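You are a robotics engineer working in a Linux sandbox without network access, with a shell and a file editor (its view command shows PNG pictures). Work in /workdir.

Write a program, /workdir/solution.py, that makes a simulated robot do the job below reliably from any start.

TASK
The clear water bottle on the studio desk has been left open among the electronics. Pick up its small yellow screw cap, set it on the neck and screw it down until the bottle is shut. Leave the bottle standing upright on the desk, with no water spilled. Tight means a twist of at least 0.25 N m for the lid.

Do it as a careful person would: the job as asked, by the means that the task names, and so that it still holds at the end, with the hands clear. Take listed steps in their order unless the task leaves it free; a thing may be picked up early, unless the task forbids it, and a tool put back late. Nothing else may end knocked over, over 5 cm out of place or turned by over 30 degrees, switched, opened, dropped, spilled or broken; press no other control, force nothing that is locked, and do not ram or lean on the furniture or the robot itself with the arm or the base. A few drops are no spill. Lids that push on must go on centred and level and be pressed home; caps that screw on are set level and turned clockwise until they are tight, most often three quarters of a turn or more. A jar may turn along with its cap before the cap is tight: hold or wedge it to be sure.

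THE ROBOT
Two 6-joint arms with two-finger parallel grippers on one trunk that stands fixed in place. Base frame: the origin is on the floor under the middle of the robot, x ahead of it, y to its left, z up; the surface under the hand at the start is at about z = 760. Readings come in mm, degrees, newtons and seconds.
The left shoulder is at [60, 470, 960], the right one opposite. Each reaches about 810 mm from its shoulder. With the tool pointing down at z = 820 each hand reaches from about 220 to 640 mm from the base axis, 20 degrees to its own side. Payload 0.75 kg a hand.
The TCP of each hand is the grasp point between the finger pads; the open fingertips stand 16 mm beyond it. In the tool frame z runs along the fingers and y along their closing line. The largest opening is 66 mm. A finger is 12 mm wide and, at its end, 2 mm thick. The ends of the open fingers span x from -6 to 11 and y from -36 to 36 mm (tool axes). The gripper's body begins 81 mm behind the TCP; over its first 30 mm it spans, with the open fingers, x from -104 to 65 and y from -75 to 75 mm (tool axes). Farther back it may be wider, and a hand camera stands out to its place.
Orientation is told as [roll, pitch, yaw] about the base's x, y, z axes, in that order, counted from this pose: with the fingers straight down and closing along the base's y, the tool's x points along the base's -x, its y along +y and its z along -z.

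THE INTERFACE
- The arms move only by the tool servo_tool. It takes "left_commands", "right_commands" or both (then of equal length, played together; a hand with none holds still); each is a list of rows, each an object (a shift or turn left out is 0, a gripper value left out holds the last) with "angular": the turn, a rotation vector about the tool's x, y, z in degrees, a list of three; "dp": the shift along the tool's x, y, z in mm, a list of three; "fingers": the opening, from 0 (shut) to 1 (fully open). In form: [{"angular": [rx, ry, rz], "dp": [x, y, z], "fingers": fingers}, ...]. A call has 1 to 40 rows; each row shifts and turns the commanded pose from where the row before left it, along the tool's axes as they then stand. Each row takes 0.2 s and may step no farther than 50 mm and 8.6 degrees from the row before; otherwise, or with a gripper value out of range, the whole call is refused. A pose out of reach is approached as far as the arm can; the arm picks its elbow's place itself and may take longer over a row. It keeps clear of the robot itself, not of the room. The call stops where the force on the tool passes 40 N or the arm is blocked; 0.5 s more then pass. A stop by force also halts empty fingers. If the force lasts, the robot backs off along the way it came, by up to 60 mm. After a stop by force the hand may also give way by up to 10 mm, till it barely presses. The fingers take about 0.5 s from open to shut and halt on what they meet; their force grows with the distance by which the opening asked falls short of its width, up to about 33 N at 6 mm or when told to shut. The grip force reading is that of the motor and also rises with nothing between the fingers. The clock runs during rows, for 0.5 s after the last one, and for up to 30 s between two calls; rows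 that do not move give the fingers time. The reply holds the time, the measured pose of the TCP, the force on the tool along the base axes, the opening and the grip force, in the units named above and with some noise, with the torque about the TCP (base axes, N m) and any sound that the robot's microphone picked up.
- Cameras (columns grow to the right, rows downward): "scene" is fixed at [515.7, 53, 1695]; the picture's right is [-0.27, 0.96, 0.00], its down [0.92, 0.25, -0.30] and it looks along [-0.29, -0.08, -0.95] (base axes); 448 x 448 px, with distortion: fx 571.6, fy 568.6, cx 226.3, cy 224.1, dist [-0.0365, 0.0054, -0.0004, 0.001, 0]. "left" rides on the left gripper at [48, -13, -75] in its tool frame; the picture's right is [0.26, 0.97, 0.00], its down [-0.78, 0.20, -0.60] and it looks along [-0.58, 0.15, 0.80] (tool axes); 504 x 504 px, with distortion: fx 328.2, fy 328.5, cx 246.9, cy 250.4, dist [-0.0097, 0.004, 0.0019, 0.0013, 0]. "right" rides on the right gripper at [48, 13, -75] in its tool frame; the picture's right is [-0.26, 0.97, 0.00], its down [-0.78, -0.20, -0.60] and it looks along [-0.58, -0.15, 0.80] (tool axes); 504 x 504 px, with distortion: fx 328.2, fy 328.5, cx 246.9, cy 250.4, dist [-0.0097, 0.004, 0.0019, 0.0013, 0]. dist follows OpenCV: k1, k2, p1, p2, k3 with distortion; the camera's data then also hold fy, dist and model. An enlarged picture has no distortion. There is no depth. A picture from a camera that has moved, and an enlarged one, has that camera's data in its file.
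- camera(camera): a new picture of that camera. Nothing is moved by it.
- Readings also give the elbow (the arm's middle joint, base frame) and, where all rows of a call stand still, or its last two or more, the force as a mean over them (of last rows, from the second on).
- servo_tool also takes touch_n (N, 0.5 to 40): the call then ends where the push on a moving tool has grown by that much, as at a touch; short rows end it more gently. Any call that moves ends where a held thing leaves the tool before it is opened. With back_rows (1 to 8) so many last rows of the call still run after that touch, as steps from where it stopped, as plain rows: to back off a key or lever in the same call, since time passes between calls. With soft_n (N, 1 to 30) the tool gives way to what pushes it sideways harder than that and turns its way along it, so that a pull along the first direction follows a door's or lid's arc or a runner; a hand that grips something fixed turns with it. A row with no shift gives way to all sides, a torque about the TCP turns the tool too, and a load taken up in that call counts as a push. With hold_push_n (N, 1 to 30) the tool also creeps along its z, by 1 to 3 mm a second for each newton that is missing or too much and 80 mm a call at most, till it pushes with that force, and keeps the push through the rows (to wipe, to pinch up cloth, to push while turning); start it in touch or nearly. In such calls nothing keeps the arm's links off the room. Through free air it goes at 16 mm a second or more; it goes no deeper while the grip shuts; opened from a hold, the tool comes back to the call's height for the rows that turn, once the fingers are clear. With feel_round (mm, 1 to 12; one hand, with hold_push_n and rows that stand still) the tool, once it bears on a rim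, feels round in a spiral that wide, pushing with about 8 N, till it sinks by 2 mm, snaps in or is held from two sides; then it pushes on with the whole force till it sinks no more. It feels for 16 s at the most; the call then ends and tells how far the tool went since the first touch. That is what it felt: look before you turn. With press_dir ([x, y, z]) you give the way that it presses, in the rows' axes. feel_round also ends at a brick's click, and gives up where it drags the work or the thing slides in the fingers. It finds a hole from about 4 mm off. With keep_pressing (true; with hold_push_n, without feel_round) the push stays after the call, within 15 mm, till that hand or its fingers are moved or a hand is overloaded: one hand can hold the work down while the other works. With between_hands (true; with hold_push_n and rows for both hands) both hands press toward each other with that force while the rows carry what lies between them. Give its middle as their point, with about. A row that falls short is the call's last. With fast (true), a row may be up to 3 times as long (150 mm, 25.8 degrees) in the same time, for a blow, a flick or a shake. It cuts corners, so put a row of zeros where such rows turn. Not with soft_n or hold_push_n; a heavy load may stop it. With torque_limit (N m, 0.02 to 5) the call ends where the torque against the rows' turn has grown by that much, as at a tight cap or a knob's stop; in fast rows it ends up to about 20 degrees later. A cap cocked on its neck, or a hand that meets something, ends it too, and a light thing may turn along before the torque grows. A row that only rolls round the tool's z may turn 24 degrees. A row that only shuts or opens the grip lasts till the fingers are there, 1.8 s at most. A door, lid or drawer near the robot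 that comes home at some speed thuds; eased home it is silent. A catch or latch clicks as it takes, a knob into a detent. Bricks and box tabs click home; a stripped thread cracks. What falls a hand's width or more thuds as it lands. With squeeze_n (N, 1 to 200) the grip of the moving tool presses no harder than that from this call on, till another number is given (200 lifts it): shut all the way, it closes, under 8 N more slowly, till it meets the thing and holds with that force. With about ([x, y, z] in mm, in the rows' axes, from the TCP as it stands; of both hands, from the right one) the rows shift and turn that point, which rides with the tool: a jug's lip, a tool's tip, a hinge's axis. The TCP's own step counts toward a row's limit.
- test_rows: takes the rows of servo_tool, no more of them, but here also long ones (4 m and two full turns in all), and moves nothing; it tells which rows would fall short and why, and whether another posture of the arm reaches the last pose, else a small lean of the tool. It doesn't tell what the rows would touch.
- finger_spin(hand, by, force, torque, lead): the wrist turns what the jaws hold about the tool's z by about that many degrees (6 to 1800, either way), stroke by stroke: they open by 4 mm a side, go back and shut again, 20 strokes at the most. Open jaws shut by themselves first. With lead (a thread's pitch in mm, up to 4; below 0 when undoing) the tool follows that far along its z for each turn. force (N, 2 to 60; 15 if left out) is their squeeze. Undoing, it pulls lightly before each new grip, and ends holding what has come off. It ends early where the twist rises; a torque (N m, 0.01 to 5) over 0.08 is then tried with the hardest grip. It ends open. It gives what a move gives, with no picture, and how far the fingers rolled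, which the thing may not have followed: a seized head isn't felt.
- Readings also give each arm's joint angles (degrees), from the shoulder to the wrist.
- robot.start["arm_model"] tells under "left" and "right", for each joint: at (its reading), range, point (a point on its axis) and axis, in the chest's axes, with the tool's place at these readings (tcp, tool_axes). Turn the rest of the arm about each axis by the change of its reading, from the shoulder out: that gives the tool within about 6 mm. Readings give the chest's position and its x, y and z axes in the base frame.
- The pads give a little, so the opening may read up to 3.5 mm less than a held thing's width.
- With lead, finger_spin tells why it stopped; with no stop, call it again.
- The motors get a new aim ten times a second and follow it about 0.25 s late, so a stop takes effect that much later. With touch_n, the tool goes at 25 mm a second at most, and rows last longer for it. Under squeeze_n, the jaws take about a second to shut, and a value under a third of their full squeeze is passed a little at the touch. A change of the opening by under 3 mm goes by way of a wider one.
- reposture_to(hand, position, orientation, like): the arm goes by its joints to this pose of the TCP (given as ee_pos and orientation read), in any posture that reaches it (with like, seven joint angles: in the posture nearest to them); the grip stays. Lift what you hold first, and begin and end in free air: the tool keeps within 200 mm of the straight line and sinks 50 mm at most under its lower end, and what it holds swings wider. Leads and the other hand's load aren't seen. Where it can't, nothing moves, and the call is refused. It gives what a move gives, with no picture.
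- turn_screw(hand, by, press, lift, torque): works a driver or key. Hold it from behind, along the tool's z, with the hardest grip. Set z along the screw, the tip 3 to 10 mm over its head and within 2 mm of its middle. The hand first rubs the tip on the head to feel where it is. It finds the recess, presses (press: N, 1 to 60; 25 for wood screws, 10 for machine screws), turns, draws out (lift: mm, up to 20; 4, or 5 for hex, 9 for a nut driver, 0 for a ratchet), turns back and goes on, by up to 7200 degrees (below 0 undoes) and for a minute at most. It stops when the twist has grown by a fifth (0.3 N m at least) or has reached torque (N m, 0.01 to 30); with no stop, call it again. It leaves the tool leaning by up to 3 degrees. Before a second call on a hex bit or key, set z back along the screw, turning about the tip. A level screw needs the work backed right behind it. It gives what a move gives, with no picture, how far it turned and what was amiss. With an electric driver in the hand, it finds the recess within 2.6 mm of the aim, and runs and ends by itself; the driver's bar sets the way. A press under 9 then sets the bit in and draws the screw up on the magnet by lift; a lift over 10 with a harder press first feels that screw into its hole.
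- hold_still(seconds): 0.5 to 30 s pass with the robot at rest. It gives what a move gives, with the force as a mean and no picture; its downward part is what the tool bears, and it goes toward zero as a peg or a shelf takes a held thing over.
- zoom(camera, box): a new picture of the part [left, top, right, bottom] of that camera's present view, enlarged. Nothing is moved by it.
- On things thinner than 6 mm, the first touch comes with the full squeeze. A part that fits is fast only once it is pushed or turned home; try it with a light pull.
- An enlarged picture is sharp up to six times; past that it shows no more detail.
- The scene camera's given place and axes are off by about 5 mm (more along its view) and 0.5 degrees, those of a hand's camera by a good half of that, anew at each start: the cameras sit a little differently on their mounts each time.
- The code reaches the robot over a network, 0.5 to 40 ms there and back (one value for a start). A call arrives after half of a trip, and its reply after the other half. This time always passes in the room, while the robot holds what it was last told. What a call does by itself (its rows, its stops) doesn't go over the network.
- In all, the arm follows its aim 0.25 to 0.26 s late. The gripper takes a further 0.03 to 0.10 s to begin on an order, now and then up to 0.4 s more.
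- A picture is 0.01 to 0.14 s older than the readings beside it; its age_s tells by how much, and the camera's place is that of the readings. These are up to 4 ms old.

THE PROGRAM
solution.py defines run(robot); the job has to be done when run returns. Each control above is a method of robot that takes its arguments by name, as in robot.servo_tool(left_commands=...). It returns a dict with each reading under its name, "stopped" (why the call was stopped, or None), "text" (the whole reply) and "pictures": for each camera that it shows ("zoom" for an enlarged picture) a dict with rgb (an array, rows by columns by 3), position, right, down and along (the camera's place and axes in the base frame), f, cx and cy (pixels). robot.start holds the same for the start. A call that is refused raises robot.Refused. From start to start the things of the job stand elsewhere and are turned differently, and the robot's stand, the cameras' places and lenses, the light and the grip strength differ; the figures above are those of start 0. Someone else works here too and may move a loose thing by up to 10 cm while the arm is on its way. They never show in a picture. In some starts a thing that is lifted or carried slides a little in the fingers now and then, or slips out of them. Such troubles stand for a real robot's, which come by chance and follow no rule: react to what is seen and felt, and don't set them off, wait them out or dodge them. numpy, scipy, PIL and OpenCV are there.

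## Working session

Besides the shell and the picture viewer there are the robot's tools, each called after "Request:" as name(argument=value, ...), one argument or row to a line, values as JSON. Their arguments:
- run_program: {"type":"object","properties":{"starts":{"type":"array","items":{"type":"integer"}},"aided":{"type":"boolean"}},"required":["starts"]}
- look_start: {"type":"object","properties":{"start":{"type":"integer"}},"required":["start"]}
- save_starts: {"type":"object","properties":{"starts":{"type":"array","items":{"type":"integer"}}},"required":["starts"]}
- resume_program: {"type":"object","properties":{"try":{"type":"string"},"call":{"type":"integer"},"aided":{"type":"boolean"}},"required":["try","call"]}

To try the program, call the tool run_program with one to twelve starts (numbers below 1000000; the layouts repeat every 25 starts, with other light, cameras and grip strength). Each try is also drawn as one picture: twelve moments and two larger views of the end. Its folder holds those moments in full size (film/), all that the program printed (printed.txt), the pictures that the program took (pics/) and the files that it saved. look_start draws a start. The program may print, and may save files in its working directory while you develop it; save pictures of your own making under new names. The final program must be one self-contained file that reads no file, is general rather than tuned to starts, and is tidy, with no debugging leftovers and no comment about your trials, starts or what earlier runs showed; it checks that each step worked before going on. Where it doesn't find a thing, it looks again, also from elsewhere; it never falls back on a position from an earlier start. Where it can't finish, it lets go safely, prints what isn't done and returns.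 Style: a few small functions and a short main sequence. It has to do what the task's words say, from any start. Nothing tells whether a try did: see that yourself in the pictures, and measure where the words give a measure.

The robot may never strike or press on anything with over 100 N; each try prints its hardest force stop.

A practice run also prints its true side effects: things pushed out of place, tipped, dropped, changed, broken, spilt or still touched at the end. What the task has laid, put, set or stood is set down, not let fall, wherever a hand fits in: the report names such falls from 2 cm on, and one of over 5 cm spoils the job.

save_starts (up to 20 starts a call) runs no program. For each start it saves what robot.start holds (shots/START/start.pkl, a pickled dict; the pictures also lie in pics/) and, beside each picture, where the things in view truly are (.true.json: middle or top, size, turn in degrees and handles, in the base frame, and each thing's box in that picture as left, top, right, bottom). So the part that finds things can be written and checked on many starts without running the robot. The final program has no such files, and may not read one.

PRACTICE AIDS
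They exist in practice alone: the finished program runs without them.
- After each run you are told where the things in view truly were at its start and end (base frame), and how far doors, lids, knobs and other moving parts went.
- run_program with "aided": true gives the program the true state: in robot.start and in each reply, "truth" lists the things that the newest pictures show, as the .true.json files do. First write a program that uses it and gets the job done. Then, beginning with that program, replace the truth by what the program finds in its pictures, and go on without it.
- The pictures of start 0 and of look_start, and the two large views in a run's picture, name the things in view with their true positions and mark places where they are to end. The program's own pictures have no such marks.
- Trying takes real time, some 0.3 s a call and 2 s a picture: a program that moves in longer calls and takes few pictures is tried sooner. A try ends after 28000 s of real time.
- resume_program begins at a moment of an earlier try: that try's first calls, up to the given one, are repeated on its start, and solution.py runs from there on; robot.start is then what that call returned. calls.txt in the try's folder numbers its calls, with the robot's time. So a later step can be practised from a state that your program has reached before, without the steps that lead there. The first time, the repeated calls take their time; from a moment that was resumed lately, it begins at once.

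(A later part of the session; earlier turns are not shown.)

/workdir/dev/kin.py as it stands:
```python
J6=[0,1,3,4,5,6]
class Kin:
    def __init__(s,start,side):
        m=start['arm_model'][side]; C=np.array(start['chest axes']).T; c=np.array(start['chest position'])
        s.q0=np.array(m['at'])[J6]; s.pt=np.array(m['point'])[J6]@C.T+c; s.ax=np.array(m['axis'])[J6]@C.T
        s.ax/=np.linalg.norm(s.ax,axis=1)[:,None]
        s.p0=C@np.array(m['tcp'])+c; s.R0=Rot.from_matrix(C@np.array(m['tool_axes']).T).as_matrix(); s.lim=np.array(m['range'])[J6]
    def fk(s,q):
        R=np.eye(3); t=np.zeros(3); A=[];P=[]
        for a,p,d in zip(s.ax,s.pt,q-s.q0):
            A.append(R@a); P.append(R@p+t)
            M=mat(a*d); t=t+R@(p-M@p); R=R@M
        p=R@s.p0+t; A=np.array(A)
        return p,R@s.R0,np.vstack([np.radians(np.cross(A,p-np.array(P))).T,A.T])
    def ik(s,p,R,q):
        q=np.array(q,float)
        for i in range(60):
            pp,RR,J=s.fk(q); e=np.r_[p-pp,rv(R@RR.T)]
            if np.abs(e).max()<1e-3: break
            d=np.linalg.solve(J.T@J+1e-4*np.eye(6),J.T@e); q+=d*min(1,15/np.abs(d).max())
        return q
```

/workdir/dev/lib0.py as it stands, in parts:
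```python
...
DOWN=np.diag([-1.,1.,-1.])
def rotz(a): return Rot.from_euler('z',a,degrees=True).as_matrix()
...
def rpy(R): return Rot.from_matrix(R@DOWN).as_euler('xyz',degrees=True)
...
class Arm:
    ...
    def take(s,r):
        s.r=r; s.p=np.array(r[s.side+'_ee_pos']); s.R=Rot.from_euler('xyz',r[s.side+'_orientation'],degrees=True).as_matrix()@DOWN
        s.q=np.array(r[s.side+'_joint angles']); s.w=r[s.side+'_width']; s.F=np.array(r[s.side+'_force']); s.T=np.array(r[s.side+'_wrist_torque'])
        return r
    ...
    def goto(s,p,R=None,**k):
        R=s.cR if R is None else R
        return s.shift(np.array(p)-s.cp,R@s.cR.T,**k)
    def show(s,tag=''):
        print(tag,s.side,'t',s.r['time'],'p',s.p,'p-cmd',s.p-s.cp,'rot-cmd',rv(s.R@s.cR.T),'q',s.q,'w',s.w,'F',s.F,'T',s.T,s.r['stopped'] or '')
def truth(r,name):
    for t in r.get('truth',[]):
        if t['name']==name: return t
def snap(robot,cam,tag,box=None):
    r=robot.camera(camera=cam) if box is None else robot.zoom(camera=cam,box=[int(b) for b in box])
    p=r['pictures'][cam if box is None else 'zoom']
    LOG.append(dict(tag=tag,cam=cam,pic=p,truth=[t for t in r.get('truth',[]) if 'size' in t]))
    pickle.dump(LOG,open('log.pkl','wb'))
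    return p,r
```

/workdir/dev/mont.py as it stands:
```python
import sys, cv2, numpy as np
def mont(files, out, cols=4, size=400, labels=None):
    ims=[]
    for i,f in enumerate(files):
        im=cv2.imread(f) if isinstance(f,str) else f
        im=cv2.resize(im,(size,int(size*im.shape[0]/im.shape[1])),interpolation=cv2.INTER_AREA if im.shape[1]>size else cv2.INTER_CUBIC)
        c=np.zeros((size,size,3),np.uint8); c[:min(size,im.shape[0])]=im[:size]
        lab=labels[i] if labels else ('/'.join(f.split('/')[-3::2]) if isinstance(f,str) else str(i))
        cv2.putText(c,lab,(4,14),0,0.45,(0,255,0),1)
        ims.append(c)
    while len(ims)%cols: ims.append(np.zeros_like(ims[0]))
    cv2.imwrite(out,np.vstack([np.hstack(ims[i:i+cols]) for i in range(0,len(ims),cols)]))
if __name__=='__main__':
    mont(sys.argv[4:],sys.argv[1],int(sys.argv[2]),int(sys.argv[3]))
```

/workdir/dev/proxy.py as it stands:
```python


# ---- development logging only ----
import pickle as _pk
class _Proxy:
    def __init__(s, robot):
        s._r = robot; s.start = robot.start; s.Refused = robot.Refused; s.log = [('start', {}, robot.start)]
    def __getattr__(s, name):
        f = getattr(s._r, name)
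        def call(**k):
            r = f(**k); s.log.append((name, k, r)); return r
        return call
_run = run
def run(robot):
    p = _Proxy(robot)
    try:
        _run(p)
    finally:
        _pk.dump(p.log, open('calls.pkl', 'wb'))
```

Request:
run_program(
  starts=[7],
  aided=true,
)

```text
start 7: the program crashed; ended at 42 s after 35 calls; force stops 0; side effects: water/cap is still touched; picture: runs/005_start7/film.png
truly, at the start (base frame, mm): water bottle middle [448.0, 29.0, 866.0], turned 30.0 degrees; lid middle [490.0, -170.0, 766.0], turned -90.0 degrees
truly, at the end (base frame, mm): water bottle middle [448.0, 29.0, 866.0], turned 30.0 degrees; lid middle [480.0, -148.0, 986.0], turned -88.0 degrees; second control key middle [736.0, -146.0, 767.0], slid to -0.0 (shut 0.0, open 1.0); menu key middle [736.0, -121.0, 767.0], slid to -0.0 (shut 0.0, open 1.0); left arrow key middle [737.0, -174.0, 767.0], slid to -0.0 (shut 0.0, open 1.0); second alt key middle [736.0, -99.0, 767.0], slid to -0.0 (shut 0.0, open 1.0); down arrow key middle [737.0, -192.0, 767.0], slid to -0.0 (shut 0.0, open 1.0); right arrow key middle [737.0, -210.0, 767.0], slid to -0.0 (shut 0.0, open 1.0); second shift key middle [754.0, -135.0, 767.0], slid to -0.0 (shut 0.0, open 1.0); keypad zero key middle [738.0, -242.0, 767.0], slid to -0.0 (shut 0.0, open 1.0); slash key middle [754.0, -101.0, 767.0], slid to -0.0 (shut 0.0, open 1.0); up arrow key middle [755.0, -192.0, 767.0], slid to -0.0 (shut 0.0, open 1.0); full-stop key middle [754.0, -82.0, 767.0], slid to -0.0 (shut 0.0, open 1.0); space bar middle [735.0, -24.0, 767.0], slid to -0.0 (shut 0.0, open 1.0); keypad full-stop key middle [738.0, -269.0, 767.0], slid to -0.0 (shut 0.0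, open 1.0); comma key middle [753.0, -64.0, 767.0], slid to -0.0 (shut 0.0, open 1.0)
truly, parts that move: left arrow key slides from 0 (shut) to 1 (open) mm: -0 at the start, -0 to -0 on the way, -0 at the end; second control key slides from 0 (shut) to 1 (open) mm: -0 at the start, -0 to -0 on the way, -0 at the end; down arrow key slides from 0 (shut) to 1 (open) mm: -0 at the start, -0 to -0 on the way, -0 at the end; menu key slides from 0 (shut) to 1 (open) mm: -0 at the start, -0 to -0 on the way, -0 at the end; right arrow key slides from 0 (shut) to 1 (open) mm: -0 at the start, -0 to -0 on the way, -0 at the end; second alt key slides from 0 (shut) to 1 (open) mm: -0 at the start, -0 to -0 on the way, -0 at the end; keypad zero key slides from 0 (shut) to 1 (open) mm: -0 at the start, -0 to -0 on the way, -0 at the end; up arrow key slides from 0 (shut) to 1 (open) mm: -0 at the start, -0 to -0 on the way, -0 at the end
2.6 -1.1  0.1] T [ 0.06 -0.12 -0.01] 
grip right t 35.6 p [ 492.2 -166.4  777.6] p-cmd [0.  0.1 0.1] rot-cmd [0. 0. 0.] q [34.9 47.6  0.  70.4  0.6 61.6 34.7] w 30.7 F [-3.1 -1.7 -0.3] T [ 0.01 -0.11  0.01] 
32.1 {'name': 'lid', 'centre': [490.0, -166.0, 767.0], 'size': [32.0, 32.0, 13.0], 'yaw': -90.0, 'tilt': 0, 'foot_top_z': [760.0, 773.0]}
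up right t 37.3 p [ 488.1 -169.6  859.2] p-cmd [ -4.1  -3.1 -18.3] rot-cmd [-1.    1.5   0.11] q [34.8 40.9  0.  66.3  0.6 74.2 34.8] w 30.7 F [ 0.3 -0.1 -8.7] T [ 0.17 -0.31  0.02] 
{'name': 'lid', 'centre': [485.0, -168.0, 848.0], 'size': [32.0, 32.0, 13.0], 'yaw': -89.0, 'tilt': 2, 'foot_top_z': [841.0, 855.0]}
over q [ 37.   46.4  17.1   0.3 115.6  37. ] lag [  17.96  130.45 -254.24   -0.22  124.6    18.46] tau [-0.73  0.78  2.01 -0.17  2.74 -0.06] fk [0.09 0.32 0.03]
[ 482.7 -150.7 1058. ] {'name': 'lid', 'centre': [482.0, -147.0, 1052.0], 'size': [32.0, 32.0, 13.0], 'yaw': -87.0, 'tilt': 1, 'foot_top_z': [1045.0, 1059.0]}
over q [ 37.   41.4  38.8   0.2 102.2  37. ] lag [ 17.56  29.75 -57.72   0.52  25.59  17.77] tau [ 0.41  3.2   1.33  0.24 -0.35  0.03] fk [-0.04 -0.36  0.05]
[ 483.3 -150.   997.2] {'name': 'lid', 'centre': [480.0, -148.0, 986.0], 'size': [32.0, 32.0, 13.0], 'yaw': -88.0, 'tilt': 3, 'foot_top_z': [978.0, 994.0]}
[ 48.65  23.11 140.42  -0.01 -73.57 179.95]
solution.py:113: UserWarning: Gimbal lock detected. Setting third angle to zero since it is not possible to uniquely determine all angles.
  _run(p)
Traceback (most recent call last):
  File "solution.py", line 113, in run
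    _run(p)
    ~~~~^^^
  File "solution.py", line 93, in run
    L.take(robot.reposture_to(hand='left',position=(p+[0,0,60]).tolist(),orientation=rpy(RL).tolist(),like=np.insert(q,2,0).tolist())); L.cp,L.cR=p+[0,0,60],RL; L.show('rep'); lag(L,KL,'rep')
           ~~~~~~~~~~~~~~~~~~^^^^^^^^^^^^^^^^^^^^^^^^^^^^^^^^^^^^^^^^^^^^^^^^^^^^^^^^^^^^^^^^^^^^^^^^^^^^^^^^^^^^^^^^^^^^^^^^^^^^^^^^
  File "solution.py", line 107, in call
    r = f(**k); s.log.append((name, k, r)); return r
Refused: it found no way there; nothing moved
```

```bash
cd /workdir; cat > dev/tl.py <<'E'
import pickle,sys,numpy as np
np.set_printoptions(precision=2, suppress=True, linewidth=200)
log=pickle.load(open(sys.argv[1]+'/calls.pkl','rb'))
side=sys.argv[2]
a=int(sys.argv[3]) if len(sys.argv)>3 else 0; b=int(sys.argv[4]) if len(sys.argv)>4 else 9999
for i,(n,k,r) in enumerate(log):
    if not a<=i<=b: continue
    if side+'_ee_pos' in r:
        rows=k.get(side+'_commands',[])
        print(i,n,len(rows),{x:y for x,y in k.items() if 'commands' not in x},r['time'],r[side+'_ee_pos'],r[side+'_orientation'],'q',r[side+'_joint angles'],'w',r[side+'_width'],'F',r[side+'_force'],'Tz',r[side+'_wrist_torque'][2],r['stopped'] or '',[l for l in r['text'].split('\n') if not l.startswith(('time','left_','right_','chest','right joints','left joints'))])
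E
head -14 runs/005_start7/printed.txt | cut -c1-260; python3 dev/tl.py runs/005_start7 right 22 | cut -c1-420; cd runs/005_start7/pics; python3 ../../../dev/mont.py /workdir/dev/m.png 5 380 $(ls *.png | grep -v ^000)
```

```text
away left t 2.4 p [ 301.8  297.8 1096.2] p-cmd [ 1.8 -2.2 -3.8] rot-cmd [-0.1  0.4  0.1] q [ 35.3 -11.    0.   95.2   0.1  96.6  35.3] w 65.9 F [10.6 -8.8  4.8] T [-0.12 -0.36  0.03] 
a q [ 34.9  42.4  25.8   0.4 111.9  35.2] lag [ 0.07 -1.14  2.84 -0.39 -1.69 -0.29] tau [ 0.13  3.02  5.13 -0.06  5.01  0.08] fk [-0.37  0.37 -0.23]
a q [34.8 38.4 63.4  0.4 78.9 34.9] lag [ 0.03 -0.73  0.75 -0.33 -0.66 -0.11] tau [ 0.14 -2.6  -3.88 -0.04 -1.91 -0.01] fk [ 0.03 -0.65 -0.07]
s1 q [36.6 40.5 60.8  3.3 81.5 38.5] lag [ 0.29  0.15  0.26 -0.29 -0.33  0.42] tau [ 0.42  2.35  6.18 -0.15  4.19 -0.05] fk [0.42 0.05 0.57]
s-1 q [35.  39.9 63.2  0.6 78.9 35. ] lag [-0.14 -2.24  0.95 -0.54 -0.67 -0.22] tau [ 0.28 -1.05 -6.14  0.24 -4.71  0.05] fk [ 0.16 -0.3   0.03]
s1 q [36.7 40.4 61.1  3.2 81.3 38.5] lag [ 0.22  0.36 -0.08 -0.1   0.04  0.34] tau [-0.26  2.02  5.34 -0.34  3.7  -0.01] fk [-0.36  0.17 -0.16]
s-1 q [34.9 39.7 63.6  0.6 78.8 34.6] lag [ 0.04 -2.06  0.61 -0.58 -0.6   0.18] tau [ 0.02 -0.92 -6.37  0.16 -4.95 -0.01] fk [-0.35  0.14 -0.15]
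a q [34.9 41.7 69.2  0.6 68.7 34.6] lag [ 0.01  0.63  0.32 -0.55 -0.47  0.21] tau [ 0.03 -2.8  -2.06  0.14 -0.26  0.02] fk [-0.04  0.11  0.31]
roll0 q [34.9 41.7 69.2  0.6 68.6 34.6] lag [-0.02  0.6   0.28 -0.46 -0.46  0.14] tau [-0.06 -2.65 -1.94  0.1  -0.24  0.01] fk [0.45 0.41 0.81]
roll90 q [ 34.9  42.2  69.2   0.4  68.5 -55.1] lag [-0.01  0.13  0.3  -0.47 -0.37 -0.04] tau [0.51 1.02 3.87 0.15 2.67 0.04] fk [ 0.45 -0.12  0.42]
roll-90 q [ 34.9  42.3  69.2   0.4  68.5 124.7] lag [-0.03  0.05  0.33 -0.39 -0.37  0.11] tau [-0.28  0.84  2.41 -0.1   1.63 -0.01] fk [ 0.4  -0.34  0.1 ]
roll0 q [34.9 42.3 69.2  0.6 68.5 34.9] lag [-0.01 -0.03  0.43 -0.54 -0.43 -0.02] tau [ 0.45  1.5   4.5   0.02  2.85 -0.02] fk [ 0.06 -0.04  0.31]
a q [34.9 45.7 70.   0.6 63.9 34.8] lag [ 0.    0.19  1.   -0.54 -0.85  0.03] tau [ 0.03 -2.72 -1.52 -0.05  0.13 -0.03] fk [0.31 0.28 0.66]
touch right t 32.5 p [ 492.2 -166.6  777.4] p-cmd [ 2.2  3.4 17.4] rot-cmd [ 0.7 -0.1 -0.2] q [34.9 47.6  0.  70.4  0.6 61.6 34.7] w 65.9 F [-3.1 -1.5 -0.2] T [ 0.05 -0.33  0.01] stopped in row 9 (right hand): the force on the tool changed by as much as was as
22 servo_tool 12 {'touch_n': 5} 32.5 [492.2, -166.6, 777.4] [0.7, -0.1, -0.2] q [34.9, 47.6, 0.0, 70.4, 0.6, 61.6, 34.7] w 65.9 F [-3.1, -1.5, -0.2] Tz 0.01 stopped in row 9 (right hand): the force on the tool changed by as much as was asked; the commanded pose now lies on the row's line, as far along as the tool got ["stopped in row 9 (right hand): the force on the tool changed by as much as was asked; the commanded
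24 servo_tool 3 {} 33.7 [492.2, -166.5, 777.5] [0.7, -0.1, -0.2] q [34.9, 47.6, 0.0, 70.4, 0.6, 61.6, 34.7] w 65.9 F [-2.6, -1.1, 0.1] Tz -0.01  []
25 servo_tool 4 {} 35.6 [492.2, -166.4, 777.6] [0.7, -0.1, -0.2] q [34.9, 47.6, 0.0, 70.4, 0.6, 61.6, 34.7] w 30.7 F [-3.1, -1.7, -0.3] Tz 0.01  []
27 servo_tool 6 {} 37.3 [488.1, -169.6, 859.2] [-0.3, 1.4, -0.1] q [34.8, 40.9, 0.0, 66.3, 0.6, 74.2, 34.8] w 30.7 F [0.3, -0.1, -8.7] Tz 0.02  []
29 servo_tool 8 {} 39.5 [488.2, -171.1, 1055.3] [0.6, -0.3, 0.0] q [34.8, 40.0, 0.0, 29.8, 0.3, 109.6, 34.9] w 30.7 F [-22.5, -17.1, -12.1] Tz 0.0  []
30 servo_tool 9 {} 40.2 [482.7, -150.7, 1058.0] [0.7, -0.6, 0.0] q [37.0, 46.4, 0.0, 17.1, 0.3, 115.6, 37.0] w 30.7 F [-11.4, -10.5, -5.0] Tz 0.06  ['right hand out of reach, approached as far as the arm can: row 1 (row 1: the arm is stretched; short by 8.0 mm and 0.0 degrees)']
33 servo_tool 4 {} 41.6 [483.3, -150.0, 997.2] [-1.2, 2.0, 0.0] q [37.0, 41.4, 0.0, 38.8, 0.2, 102.2, 37.0] w 30.7 F [2.2, 2.7, -5.1] Tz -0.03  []
```

View /workdir/dev/m.png

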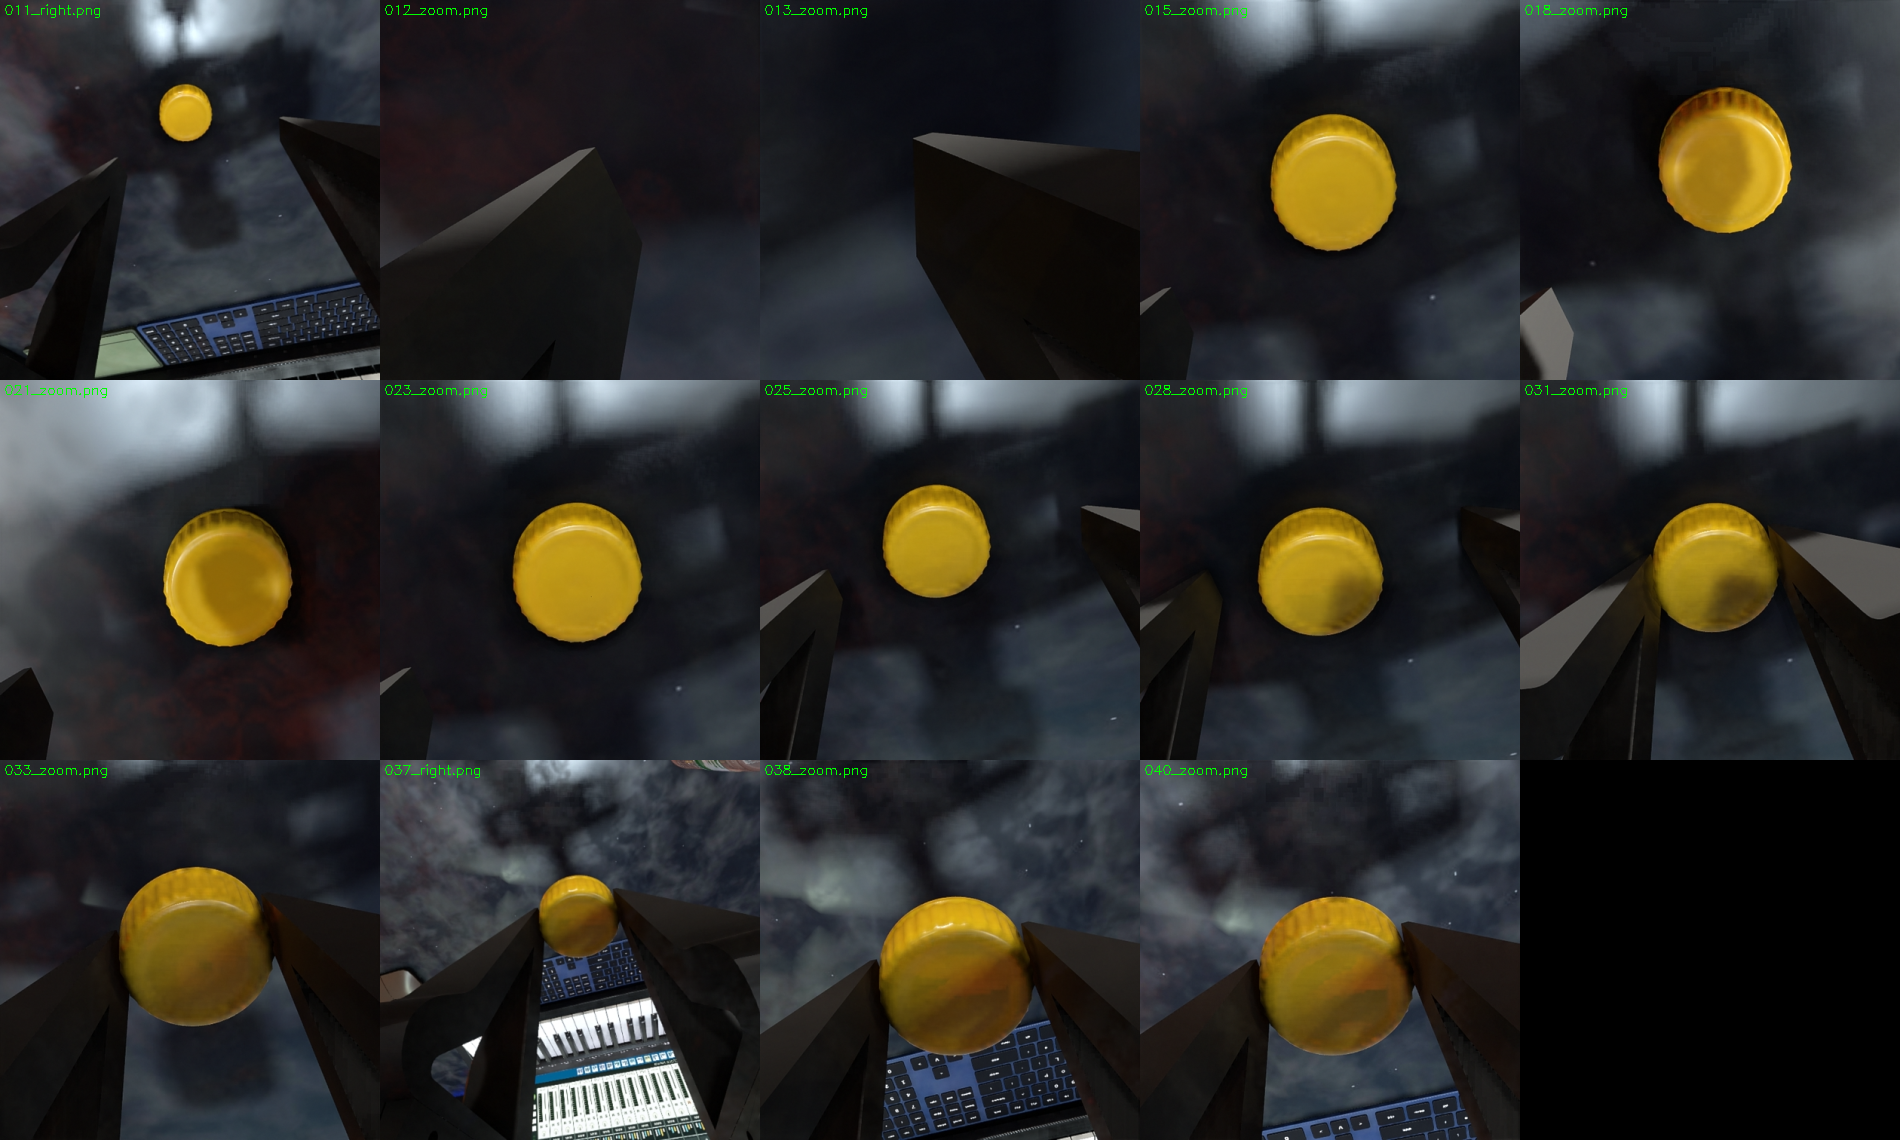

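```bash
cd /workdir; cat > dev/e3.py <<'E'
import warnings; warnings.simplefilter('ignore')
def run(robot):
    L,R=Arm(robot,'left'),Arm(robot,'right')
    KL,KR=Kin(robot.start,'left'),Kin(robot.start,'right')
    b=np.array(truth(robot.start,'water bottle')['centre']); c=np.array(truth(robot.start,'lid')['centre'])
    def side(xy):
        az=np.degrees(np.arctan2(xy[1]-470,xy[0]-60)); u=rotz(az)[:,0]
        return u,np.array([[0,0,-1.],np.cross(u,[0,0,-1]),u]).T
    u,RL=side(b)
    def lag(A,K,tag):
        q=K.ik(A.p,A.R,A.q[J6]); d=K.ik(A.cp,A.cR,q)-q
        print(tag,'q',q,'lag',d,'p',A.p,'F',A.F,'w',A.w)
    R.goto([400,-260,1050],DOWN); R.goto([440,-140,1050],DOWN);R.goto([440,-140,1000],DOWN)
    q=KR.ik(R.cp,R.cR,R.q[J6]); lag(R,KR,'0')
    for s,n in ((1,12),(-1,18),(1,14)):
        for i in range(n):
            q=q+s*np.array([.06,-.25,.12,.12,.1,.1]); p,Rr,_=KR.fk(q); R.goto(p,Rr,settle=0); lag(R,KR,'s%+d'%s)
    R.goto([380,-300,1050],DOWN)
    p=np.r_[b[:2],1000]-u*130
    q=KL.ik(p,RL,[50,0,130,0,-50,0]); print(q)
    L.take(robot.reposture_to(hand='left',position=(p).tolist(),orientation=rpy(RL).tolist(),like=np.insert(q,2,0).tolist())); L.cp,L.cR=p,RL; L.show('rep'); lag(L,KL,'rep')
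    p=np.r_[b[:2],935]-u*130
    L.goto(p); lag(L,KL,'l'); snap(robot,'left','side130')
    L.goto(p+u*70); lag(L,KL,'l'); snap(robot,'left','side60')
    snap(robot,'scene','s')
    L.goto(p+u*130,step=10); lag(L,KL,'l'); snap(robot,'left','side0')
    snap(robot,'scene','s',[230,140,400,310])
E
cat dev/lib0.py dev/kin.py dev/e3.py dev/proxy.py > solution.py
```

```text
(no output)
```

Request:
run_program(
  starts=[7],
  aided=true,
)

```text
start 7: the program ran to its end; ended at 49 s after 57 calls; force stops 0; side effects: water is still touched; picture: runs/006_start7/film.png
truly, at the start (base frame, mm): water bottle middle [448.0, 29.0, 866.0], turned 30.0 degrees; lid middle [490.0, -170.0, 766.0], turned -90.0 degrees
truly, at the end (base frame, mm): water bottle middle [456.0, 25.0, 868.0], turned 30.0 degrees; lid middle [490.0, -170.0, 766.0], turned -90.0 degrees; space bar middle [735.0, -24.0, 767.0], slid to -0.0 (shut 0.0, open 1.0); second alt key middle [736.0, -99.0, 767.0], slid to -0.0 (shut 0.0, open 1.0); menu key middle [736.0, -121.0, 767.0], slid to -0.0 (shut 0.0, open 1.0); slash key middle [754.0, -101.0, 767.0], slid to -0.0 (shut 0.0, open 1.0); second control key middle [736.0, -146.0, 767.0], slid to -0.0 (shut 0.0, open 1.0); semicolon key middle [772.0, -91.0, 768.0], slid to -0.0 (shut 0.0, open 1.0); second shift key middle [754.0, -135.0, 767.0], slid to -0.0 (shut 0.0, open 1.0); apostrophe key middle [772.0, -110.0, 768.0], slid to -0.0 (shut 0.0, open 1.0); left arrow key middle [737.0, -174.0, 767.0], slid to -0.0 (shut 0.0, open 1.0); letter p key middle [790.0, -87.0, 769.0], slid to -0.0 (shut 0.0, open 1.0); computer keyboard middle [781.0, -91.0, 765.0], turned -89.0 degrees; opening-bracket key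 middle [790.0, -105.0, 769.0], slid to -0.0 (shut 0.0, open 1.0); enter key middle [773.0, -139.0, 768.0], slid to -0.0 (shut 0.0, open 1.0); down arrow key middle [737.0, -192.0, 767.0], slid to -0.0 (shut 0.0, open 1.0)
truly, parts that move: keypad zero key slides from 0 (shut) to 1 (open) mm: -0 at the start, -0 to -0 on the way, -0 at the end; keypad full-stop key slides from 0 (shut) to 1 (open) mm: -0 at the start, -0 to -0 on the way, -0 at the end; keypad enter key slides from 0 (shut) to 1 (open) mm: -0 at the start, -0 to -0 on the way, -0 at the end; right arrow key slides from 0 (shut) to 1 (open) mm: -0 at the start, -0 to -0 on the way, -0 at the end; second control key slides from 0 (shut) to 1 (open) mm: -0 at the start, -0 to -0 on the way, -0 at the end; menu key slides from 0 (shut) to 1 (open) mm: -0 at the start, -0 to -0 on the way, -0 at the end; left arrow key slides from 0 (shut) to 1 (open) mm: -0 at the start, -0 to -0 on the way, -0 at the end; second alt key slides from 0 (shut) to 1 (open) mm: -0 at the start, -0 to -0 on the way, -0 at the end
 -0.26 -0.11  0.17] p [ 446.4 -140.9  994.2] F [-1.6 -1.4  0.6] w 65.9
s+1 q [40.62 31.53 56.72 -0.2  91.98 40.37] lag [ 0.18 -0.28  0.25 -0.13 -0.08  0.26] p [ 445.2 -140.7  994.1] F [ 1.  -0.6  1.2] w 65.9
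s+1 q [40.72 31.49 56.78 -0.07 92.11 40.48] lag [ 0.13 -0.5   0.31 -0.14 -0.1   0.26] p [ 443.8 -140.1  994.1] F [9.5 8.7 6. ] w 65.9
s+1 q [40.73 31.52 56.86  0.07 92.01 40.49] lag [ 0.18 -0.78  0.35 -0.16  0.1   0.34] p [ 443.5 -139.6  993.4] F [11.1  9.7  4.9] w 65.9
s+1 q [40.77 31.5  56.92  0.07 91.97 40.53] lag [ 0.2  -1.    0.41 -0.04  0.24  0.4 ] p [ 443.2 -139.4  993.3] F [7.7 6.3 1.8] w 65.9
s+1 q [40.82 31.56 56.88  0.32 92.4  40.58] lag [ 0.22 -1.32  0.57 -0.17 -0.09  0.45] p [ 441.4 -139.3  993. ] F [ 5.4  4.  -1.2] w 65.9
s+1 q [40.84 31.51 56.94  0.38 92.46 40.6 ] lag [ 0.26 -1.52  0.63 -0.12 -0.05  0.53] p [ 440.8 -139.3  993.1] F [11.8  8.9  1.8] w 65.9
s+1 q [40.95 31.49 57.18  0.37 92.53 40.71] lag [ 0.21 -1.74  0.51  0.02 -0.02  0.52] p [ 439.4 -139.3  992.1] F [17.2 13.8  3.6] w 65.9
s+1 q [41.03 31.29 57.59  0.58 92.53 41.3 ] lag [ 0.19 -1.79  0.22 -0.07  0.07  0.04] p [ 437.3 -139.2  991.7] F [15.  12.9  1.5] w 65.9
s+1 q [41.07 31.26 57.57  0.69 93.01 41.34] lag [ 0.21 -2.02  0.36 -0.07 -0.31  0.1 ] p [ 435.6 -139.7  992.1] F [ 1.1  0.4 -7.7] w 65.9
s+1 q [41.07 31.02 57.67  0.85 92.88 41.25] lag [ 0.27 -2.02  0.38 -0.1  -0.08  0.28] p [ 435.2 -139.3  993.7] F [13.3 10.7  0.2] w 65.9
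s+1 q [41.11 30.79 57.6   0.86 93.05 41.3 ] lag [ 0.29 -2.04  0.57  0.01 -0.14  0.34] p [ 434.6 -139.3  996.1] F [14.6 12.  -0.2] w 65.9
s+1 q [41.2  30.56 57.72  1.07 93.23 41.39] lag [ 0.26 -2.06  0.57 -0.08 -0.23  0.34] p [ 432.7 -139.   997.5] F [12.3  9.7 -2.1] w 65.9
[ 48.66   6.57 140.27   0.   -56.81  -0.05]
rep left t 43.9 p [362.3 124.8 983.5] p-cmd [  0.17  -1.8  -16.5 ] rot-cmd [ 1.72  1.95 -0.34] q [ 48.6   8.3   0.  140.2  -0.4 -55.8   0.5] w 65.9 F [  7.4 -10.   -8.8] T [0.27 0.36 0.05] 
rep q [ 48.62   8.32 140.15  -0.46 -55.85   0.53] lag [ 0.03 -1.75  0.13  0.46 -0.96 -0.58] p [362.3 124.8 983.5] F [  7.4 -10.   -8.8] w 65.9
l q [ 48.95  20.69 140.83   0.8  -70.69  -0.42] lag [-0.29  0.07 -0.17 -0.8  -0.7   0.37] p [361.8 127.4 932.3] F [-0.8  2.8  8.9] w 65.9
l q [ 49.    26.71 126.05   0.45 -61.92  -0.19] lag [-0.34  0.12 -0.49 -0.45 -0.42  0.14] p [405.6  74.6 931.7] F [-8.2  6.8  6.3] w 65.9
l q [ 48.87  33.11 112.01   0.33 -54.28  -0.13] lag [-0.21 -0.12 -0.51 -0.33 -0.16  0.08] p [445.6  29.9 929.9] F [-9.7  8.6  5.7] w 65.9
```

```bash
cd /workdir; head -34 runs/006_start7/printed.txt | cut -c1-130 | awk 'NR%2==1'; cd runs/006_start7/pics; python3 ../../../dev/mont.py /workdir/dev/m.png 3 560 $(ls *.png | grep -v ^000) ../film/11*.png
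```

```text
0 q [40.7  31.55 56.11  0.41 92.97 40.77] lag [ 0.28 -1.06  1.22 -0.38 -0.76  0.16] p [ 442.3 -139.5  997.1] F [11.9 10.3  5.7] w 
s+1 q [40.8  31.43 56.58  0.46 92.83 40.87] lag [ 0.29 -1.44  0.99 -0.2  -0.43  0.26] p [ 440.7 -139.4  995.7] F [13.7 10.2  3.4] 
s+1 q [40.88 31.45 57.07  0.71 92.91 40.95] lag [ 0.34 -1.96  0.74 -0.2  -0.3   0.38] p [ 438.3 -139.5  993. ] F [19.8 16.5  3.3] 
s+1 q [41.1  31.08 57.26  0.86 92.96 41.18] lag [ 0.24 -2.09  0.8  -0.12 -0.15  0.35] p [ 435.9 -138.3  995.3] F [18.  14.6  2.3] 
s+1 q [41.25 30.33 57.91  1.01 93.06 41.25] lag [ 0.2  -1.84  0.39 -0.02 -0.06  0.48] p [ 432.4 -138.9  998.5] F [18.9 16.2  3.8] 
s+1 q [41.33 30.12 57.95  1.23 93.31 41.84] lag [ 0.25 -2.12  0.58 -0.   -0.1   0.09] p [ 430.6 -138.6 1000.2] F [14.4 12.9  0.5] 
s+1 q [41.47 29.52 58.35  1.38 93.5  42.09] lag [ 0.23 -2.03  0.42  0.09 -0.1   0.04] p [ 427.6 -138.9 1003.3] F [13.5 11.7 -0.5] 
s-1 q [41.5  29.49 58.3   1.38 93.59 42.13] lag [ 0.07 -1.49  0.24 -0.15 -0.39 -0.2 ] p [ 427.3 -138.8 1003.9] F [ 6.3  6.4 -1.8] 
s-1 q [41.3  29.36 58.41  1.39 93.33 41.82] lag [ 0.16 -0.87 -0.11 -0.4  -0.33 -0.09] p [ 428.8 -139.8 1004.4] F [ 0.3  1.2 -1.9] 
s-1 q [41.16 29.39 58.15  1.26 93.15 41.28] lag [ 0.17 -0.39 -0.1  -0.52 -0.34  0.25] p [ 431.  -140.  1005.5] F [-7.1 -6.4 -3.6] 
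s-1 q [40.96 29.44 57.73  1.01 93.08 41.07] lag [ 0.26  0.06  0.08 -0.5  -0.47  0.26] p [ 434.  -140.9 1007.2] F [-14.2 -12.5  -5.
s-1 q [40.96 29.49 57.52  0.82 92.86 41.06] lag [ 0.13  0.5   0.05 -0.55 -0.45  0.07] p [ 435.5 -140.4 1007.8] F [-11.   -9.2  -2.
s-1 q [40.78 30.   57.47  0.73 92.62 40.87] lag [ 0.19  0.5  -0.13 -0.71 -0.42  0.06] p [ 437.8 -140.9 1003.7] F [-13.4 -11.8  -3.
s-1 q [40.77 30.67 56.89  0.3  92.64 40.84] lag [ 0.08  0.33  0.2  -0.51 -0.63 -0.11] p [ 440.6 -140.6 1000.8] F [-13.1 -13.2  -5.
s-1 q [40.63 31.19 56.67  0.29 92.47 40.69] lag [ 0.11  0.3   0.18 -0.74 -0.66 -0.16] p [ 442.7 -140.5  997.3] F [-13.7 -10.8  -3.
s-1 q [40.51 31.61 56.53 -0.19 91.95 40.36] lag [ 0.11  0.39  0.09 -0.5  -0.35 -0.03] p [ 446.4 -140.9  994.4] F [-9.7 -7.9 -0.9] 
s+1 q [40.51 31.61 56.57 -0.19 91.91 40.36] lag [ 0.23 -0.11  0.28 -0.26 -0.11  0.17] p [ 446.4 -140.9  994.2] F [-1.6 -1.4  0.6] 
```

View /workdir/dev/m.png

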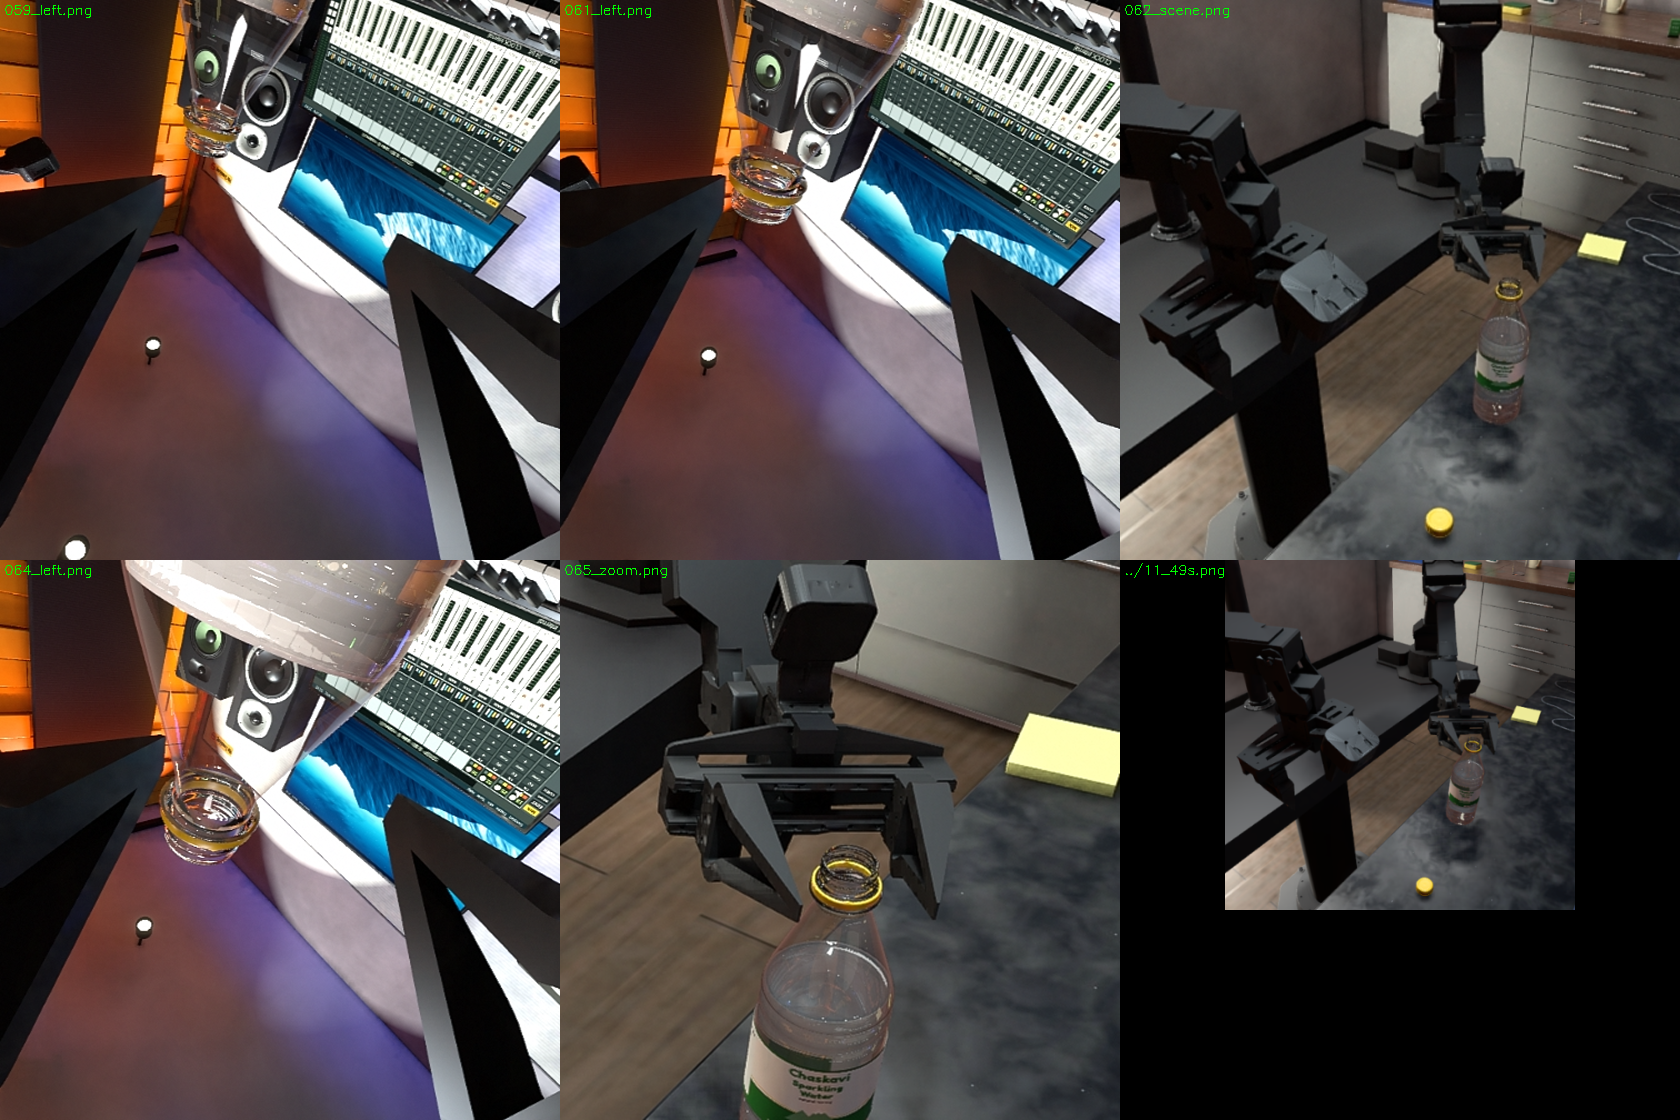

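```bash
cd /workdir; cat >> dev/lib0.py <<'E'
def project(pic,P):
    d=np.atleast_2d(P)-pic['position']; z=d@pic['along']
    return np.c_[pic['cx']+pic['f']*(d@pic['right'])/z, pic['cy']+pic['f']*(d@pic['down'])/z], z
def campic(A,start):
    s=A.side; R0=Rot.from_euler('xyz',start[s+'_orientation'],degrees=True).as_matrix()@DOWN; p=dict(start['pictures'][s]); M=A.R@R0.T
    p['position']=A.p+M@(p['position']-start[s+'_ee_pos'])
    for k in('right','down','along'): p[k]=M@p[k]
    return p
def closeup(robot,A,P,half,tag):
    p=campic(A,robot.start); uv,z=project(p,P); h=max(42,p['f']*half/z[0]); c=np.clip(uv[0],h,504-h)
    return snap(robot,A.side,tag,np.r_[c-h,c+h])
E
cat > dev/e4.py <<'E'
import warnings; warnings.simplefilter('ignore')
def run(robot):
    L,R=Arm(robot,'left'),Arm(robot,'right')
    KL,KR=Kin(robot.start,'left'),Kin(robot.start,'right')
    b=np.array(truth(robot.start,'water bottle')['centre']); c=np.array(truth(robot.start,'lid')['centre'])
    ring=np.r_[b[:2],957]
    def side(xy):
        az=np.degrees(np.arctan2(xy[1]-470,xy[0]-60))-20; u=rotz(az)[:,0]
        return u,np.array([[0,0,1.],np.cross(u,[0,0,1]),u]).T
    u,RL=side(b)
    L.goto([330,300,1090],DOWN)
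    p=np.r_[b[:2],1060]-u*130
    for g in ([50,0,130,20,-50,165],[50,0,130,-20,-50,-165],[50,0,130,160,50,0],[50,0,130,-160,50,0]):
        q=KL.ik(p,RL,g); print(g,q)
    for g in (165,-165):
        q=KL.ik(p,RL,[50,0,130,0,-50,g])
        if abs(q[5])<175: break
    L.take(robot.reposture_to(hand='left',position=(p).tolist(),orientation=rpy(RL).tolist(),like=np.insert(q,2,0).tolist())); L.cp,L.cR=p,RL; L.show('rep')
    for back,z in ((100,1010),(50,975),(45,935)):
        L.goto(np.r_[b[:2],z]-u*back); L.show(); closeup(robot,L,ring,45,'Lring')
    snap(robot,'left','Lfull')
    L.goto(np.r_[b[:2],935]-u*130)
    v=b[:2]-[60,-470]; az=np.degrees(np.arctan2(v[1],v[0])); v=rotz(az)[:,0]; RR=rotz(az)@DOWN
    R.goto(np.r_[np.array([60,-470])+v[:2]*430,1080],RR)
    R.goto(np.r_[np.array([60,-470])+v[:2]*490,1040],RR); R.show(); closeup(robot,R,ring,45,'Rring'); snap(robot,'right','Rfull')
    v=c[:2]-[60,-470]; az=np.degrees(np.arctan2(v[1],v[0])); v=rotz(az)[:,0]; RR=rotz(az)@DOWN
    R.goto(np.r_[c[:2],1050]-v*130,RR)
    for back,z in ((130,900),(110,810),(70,810)):
        R.goto(np.r_[c[:2],z]-v*back,RR); R.show(); closeup(robot,R,c,40,'Rcap')
    snap(robot,'right','Rfull')
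    snap(robot,'scene','s')
E
cat dev/lib0.py dev/kin.py dev/e4.py dev/proxy.py > solution.py
```

```text
(no output)
```

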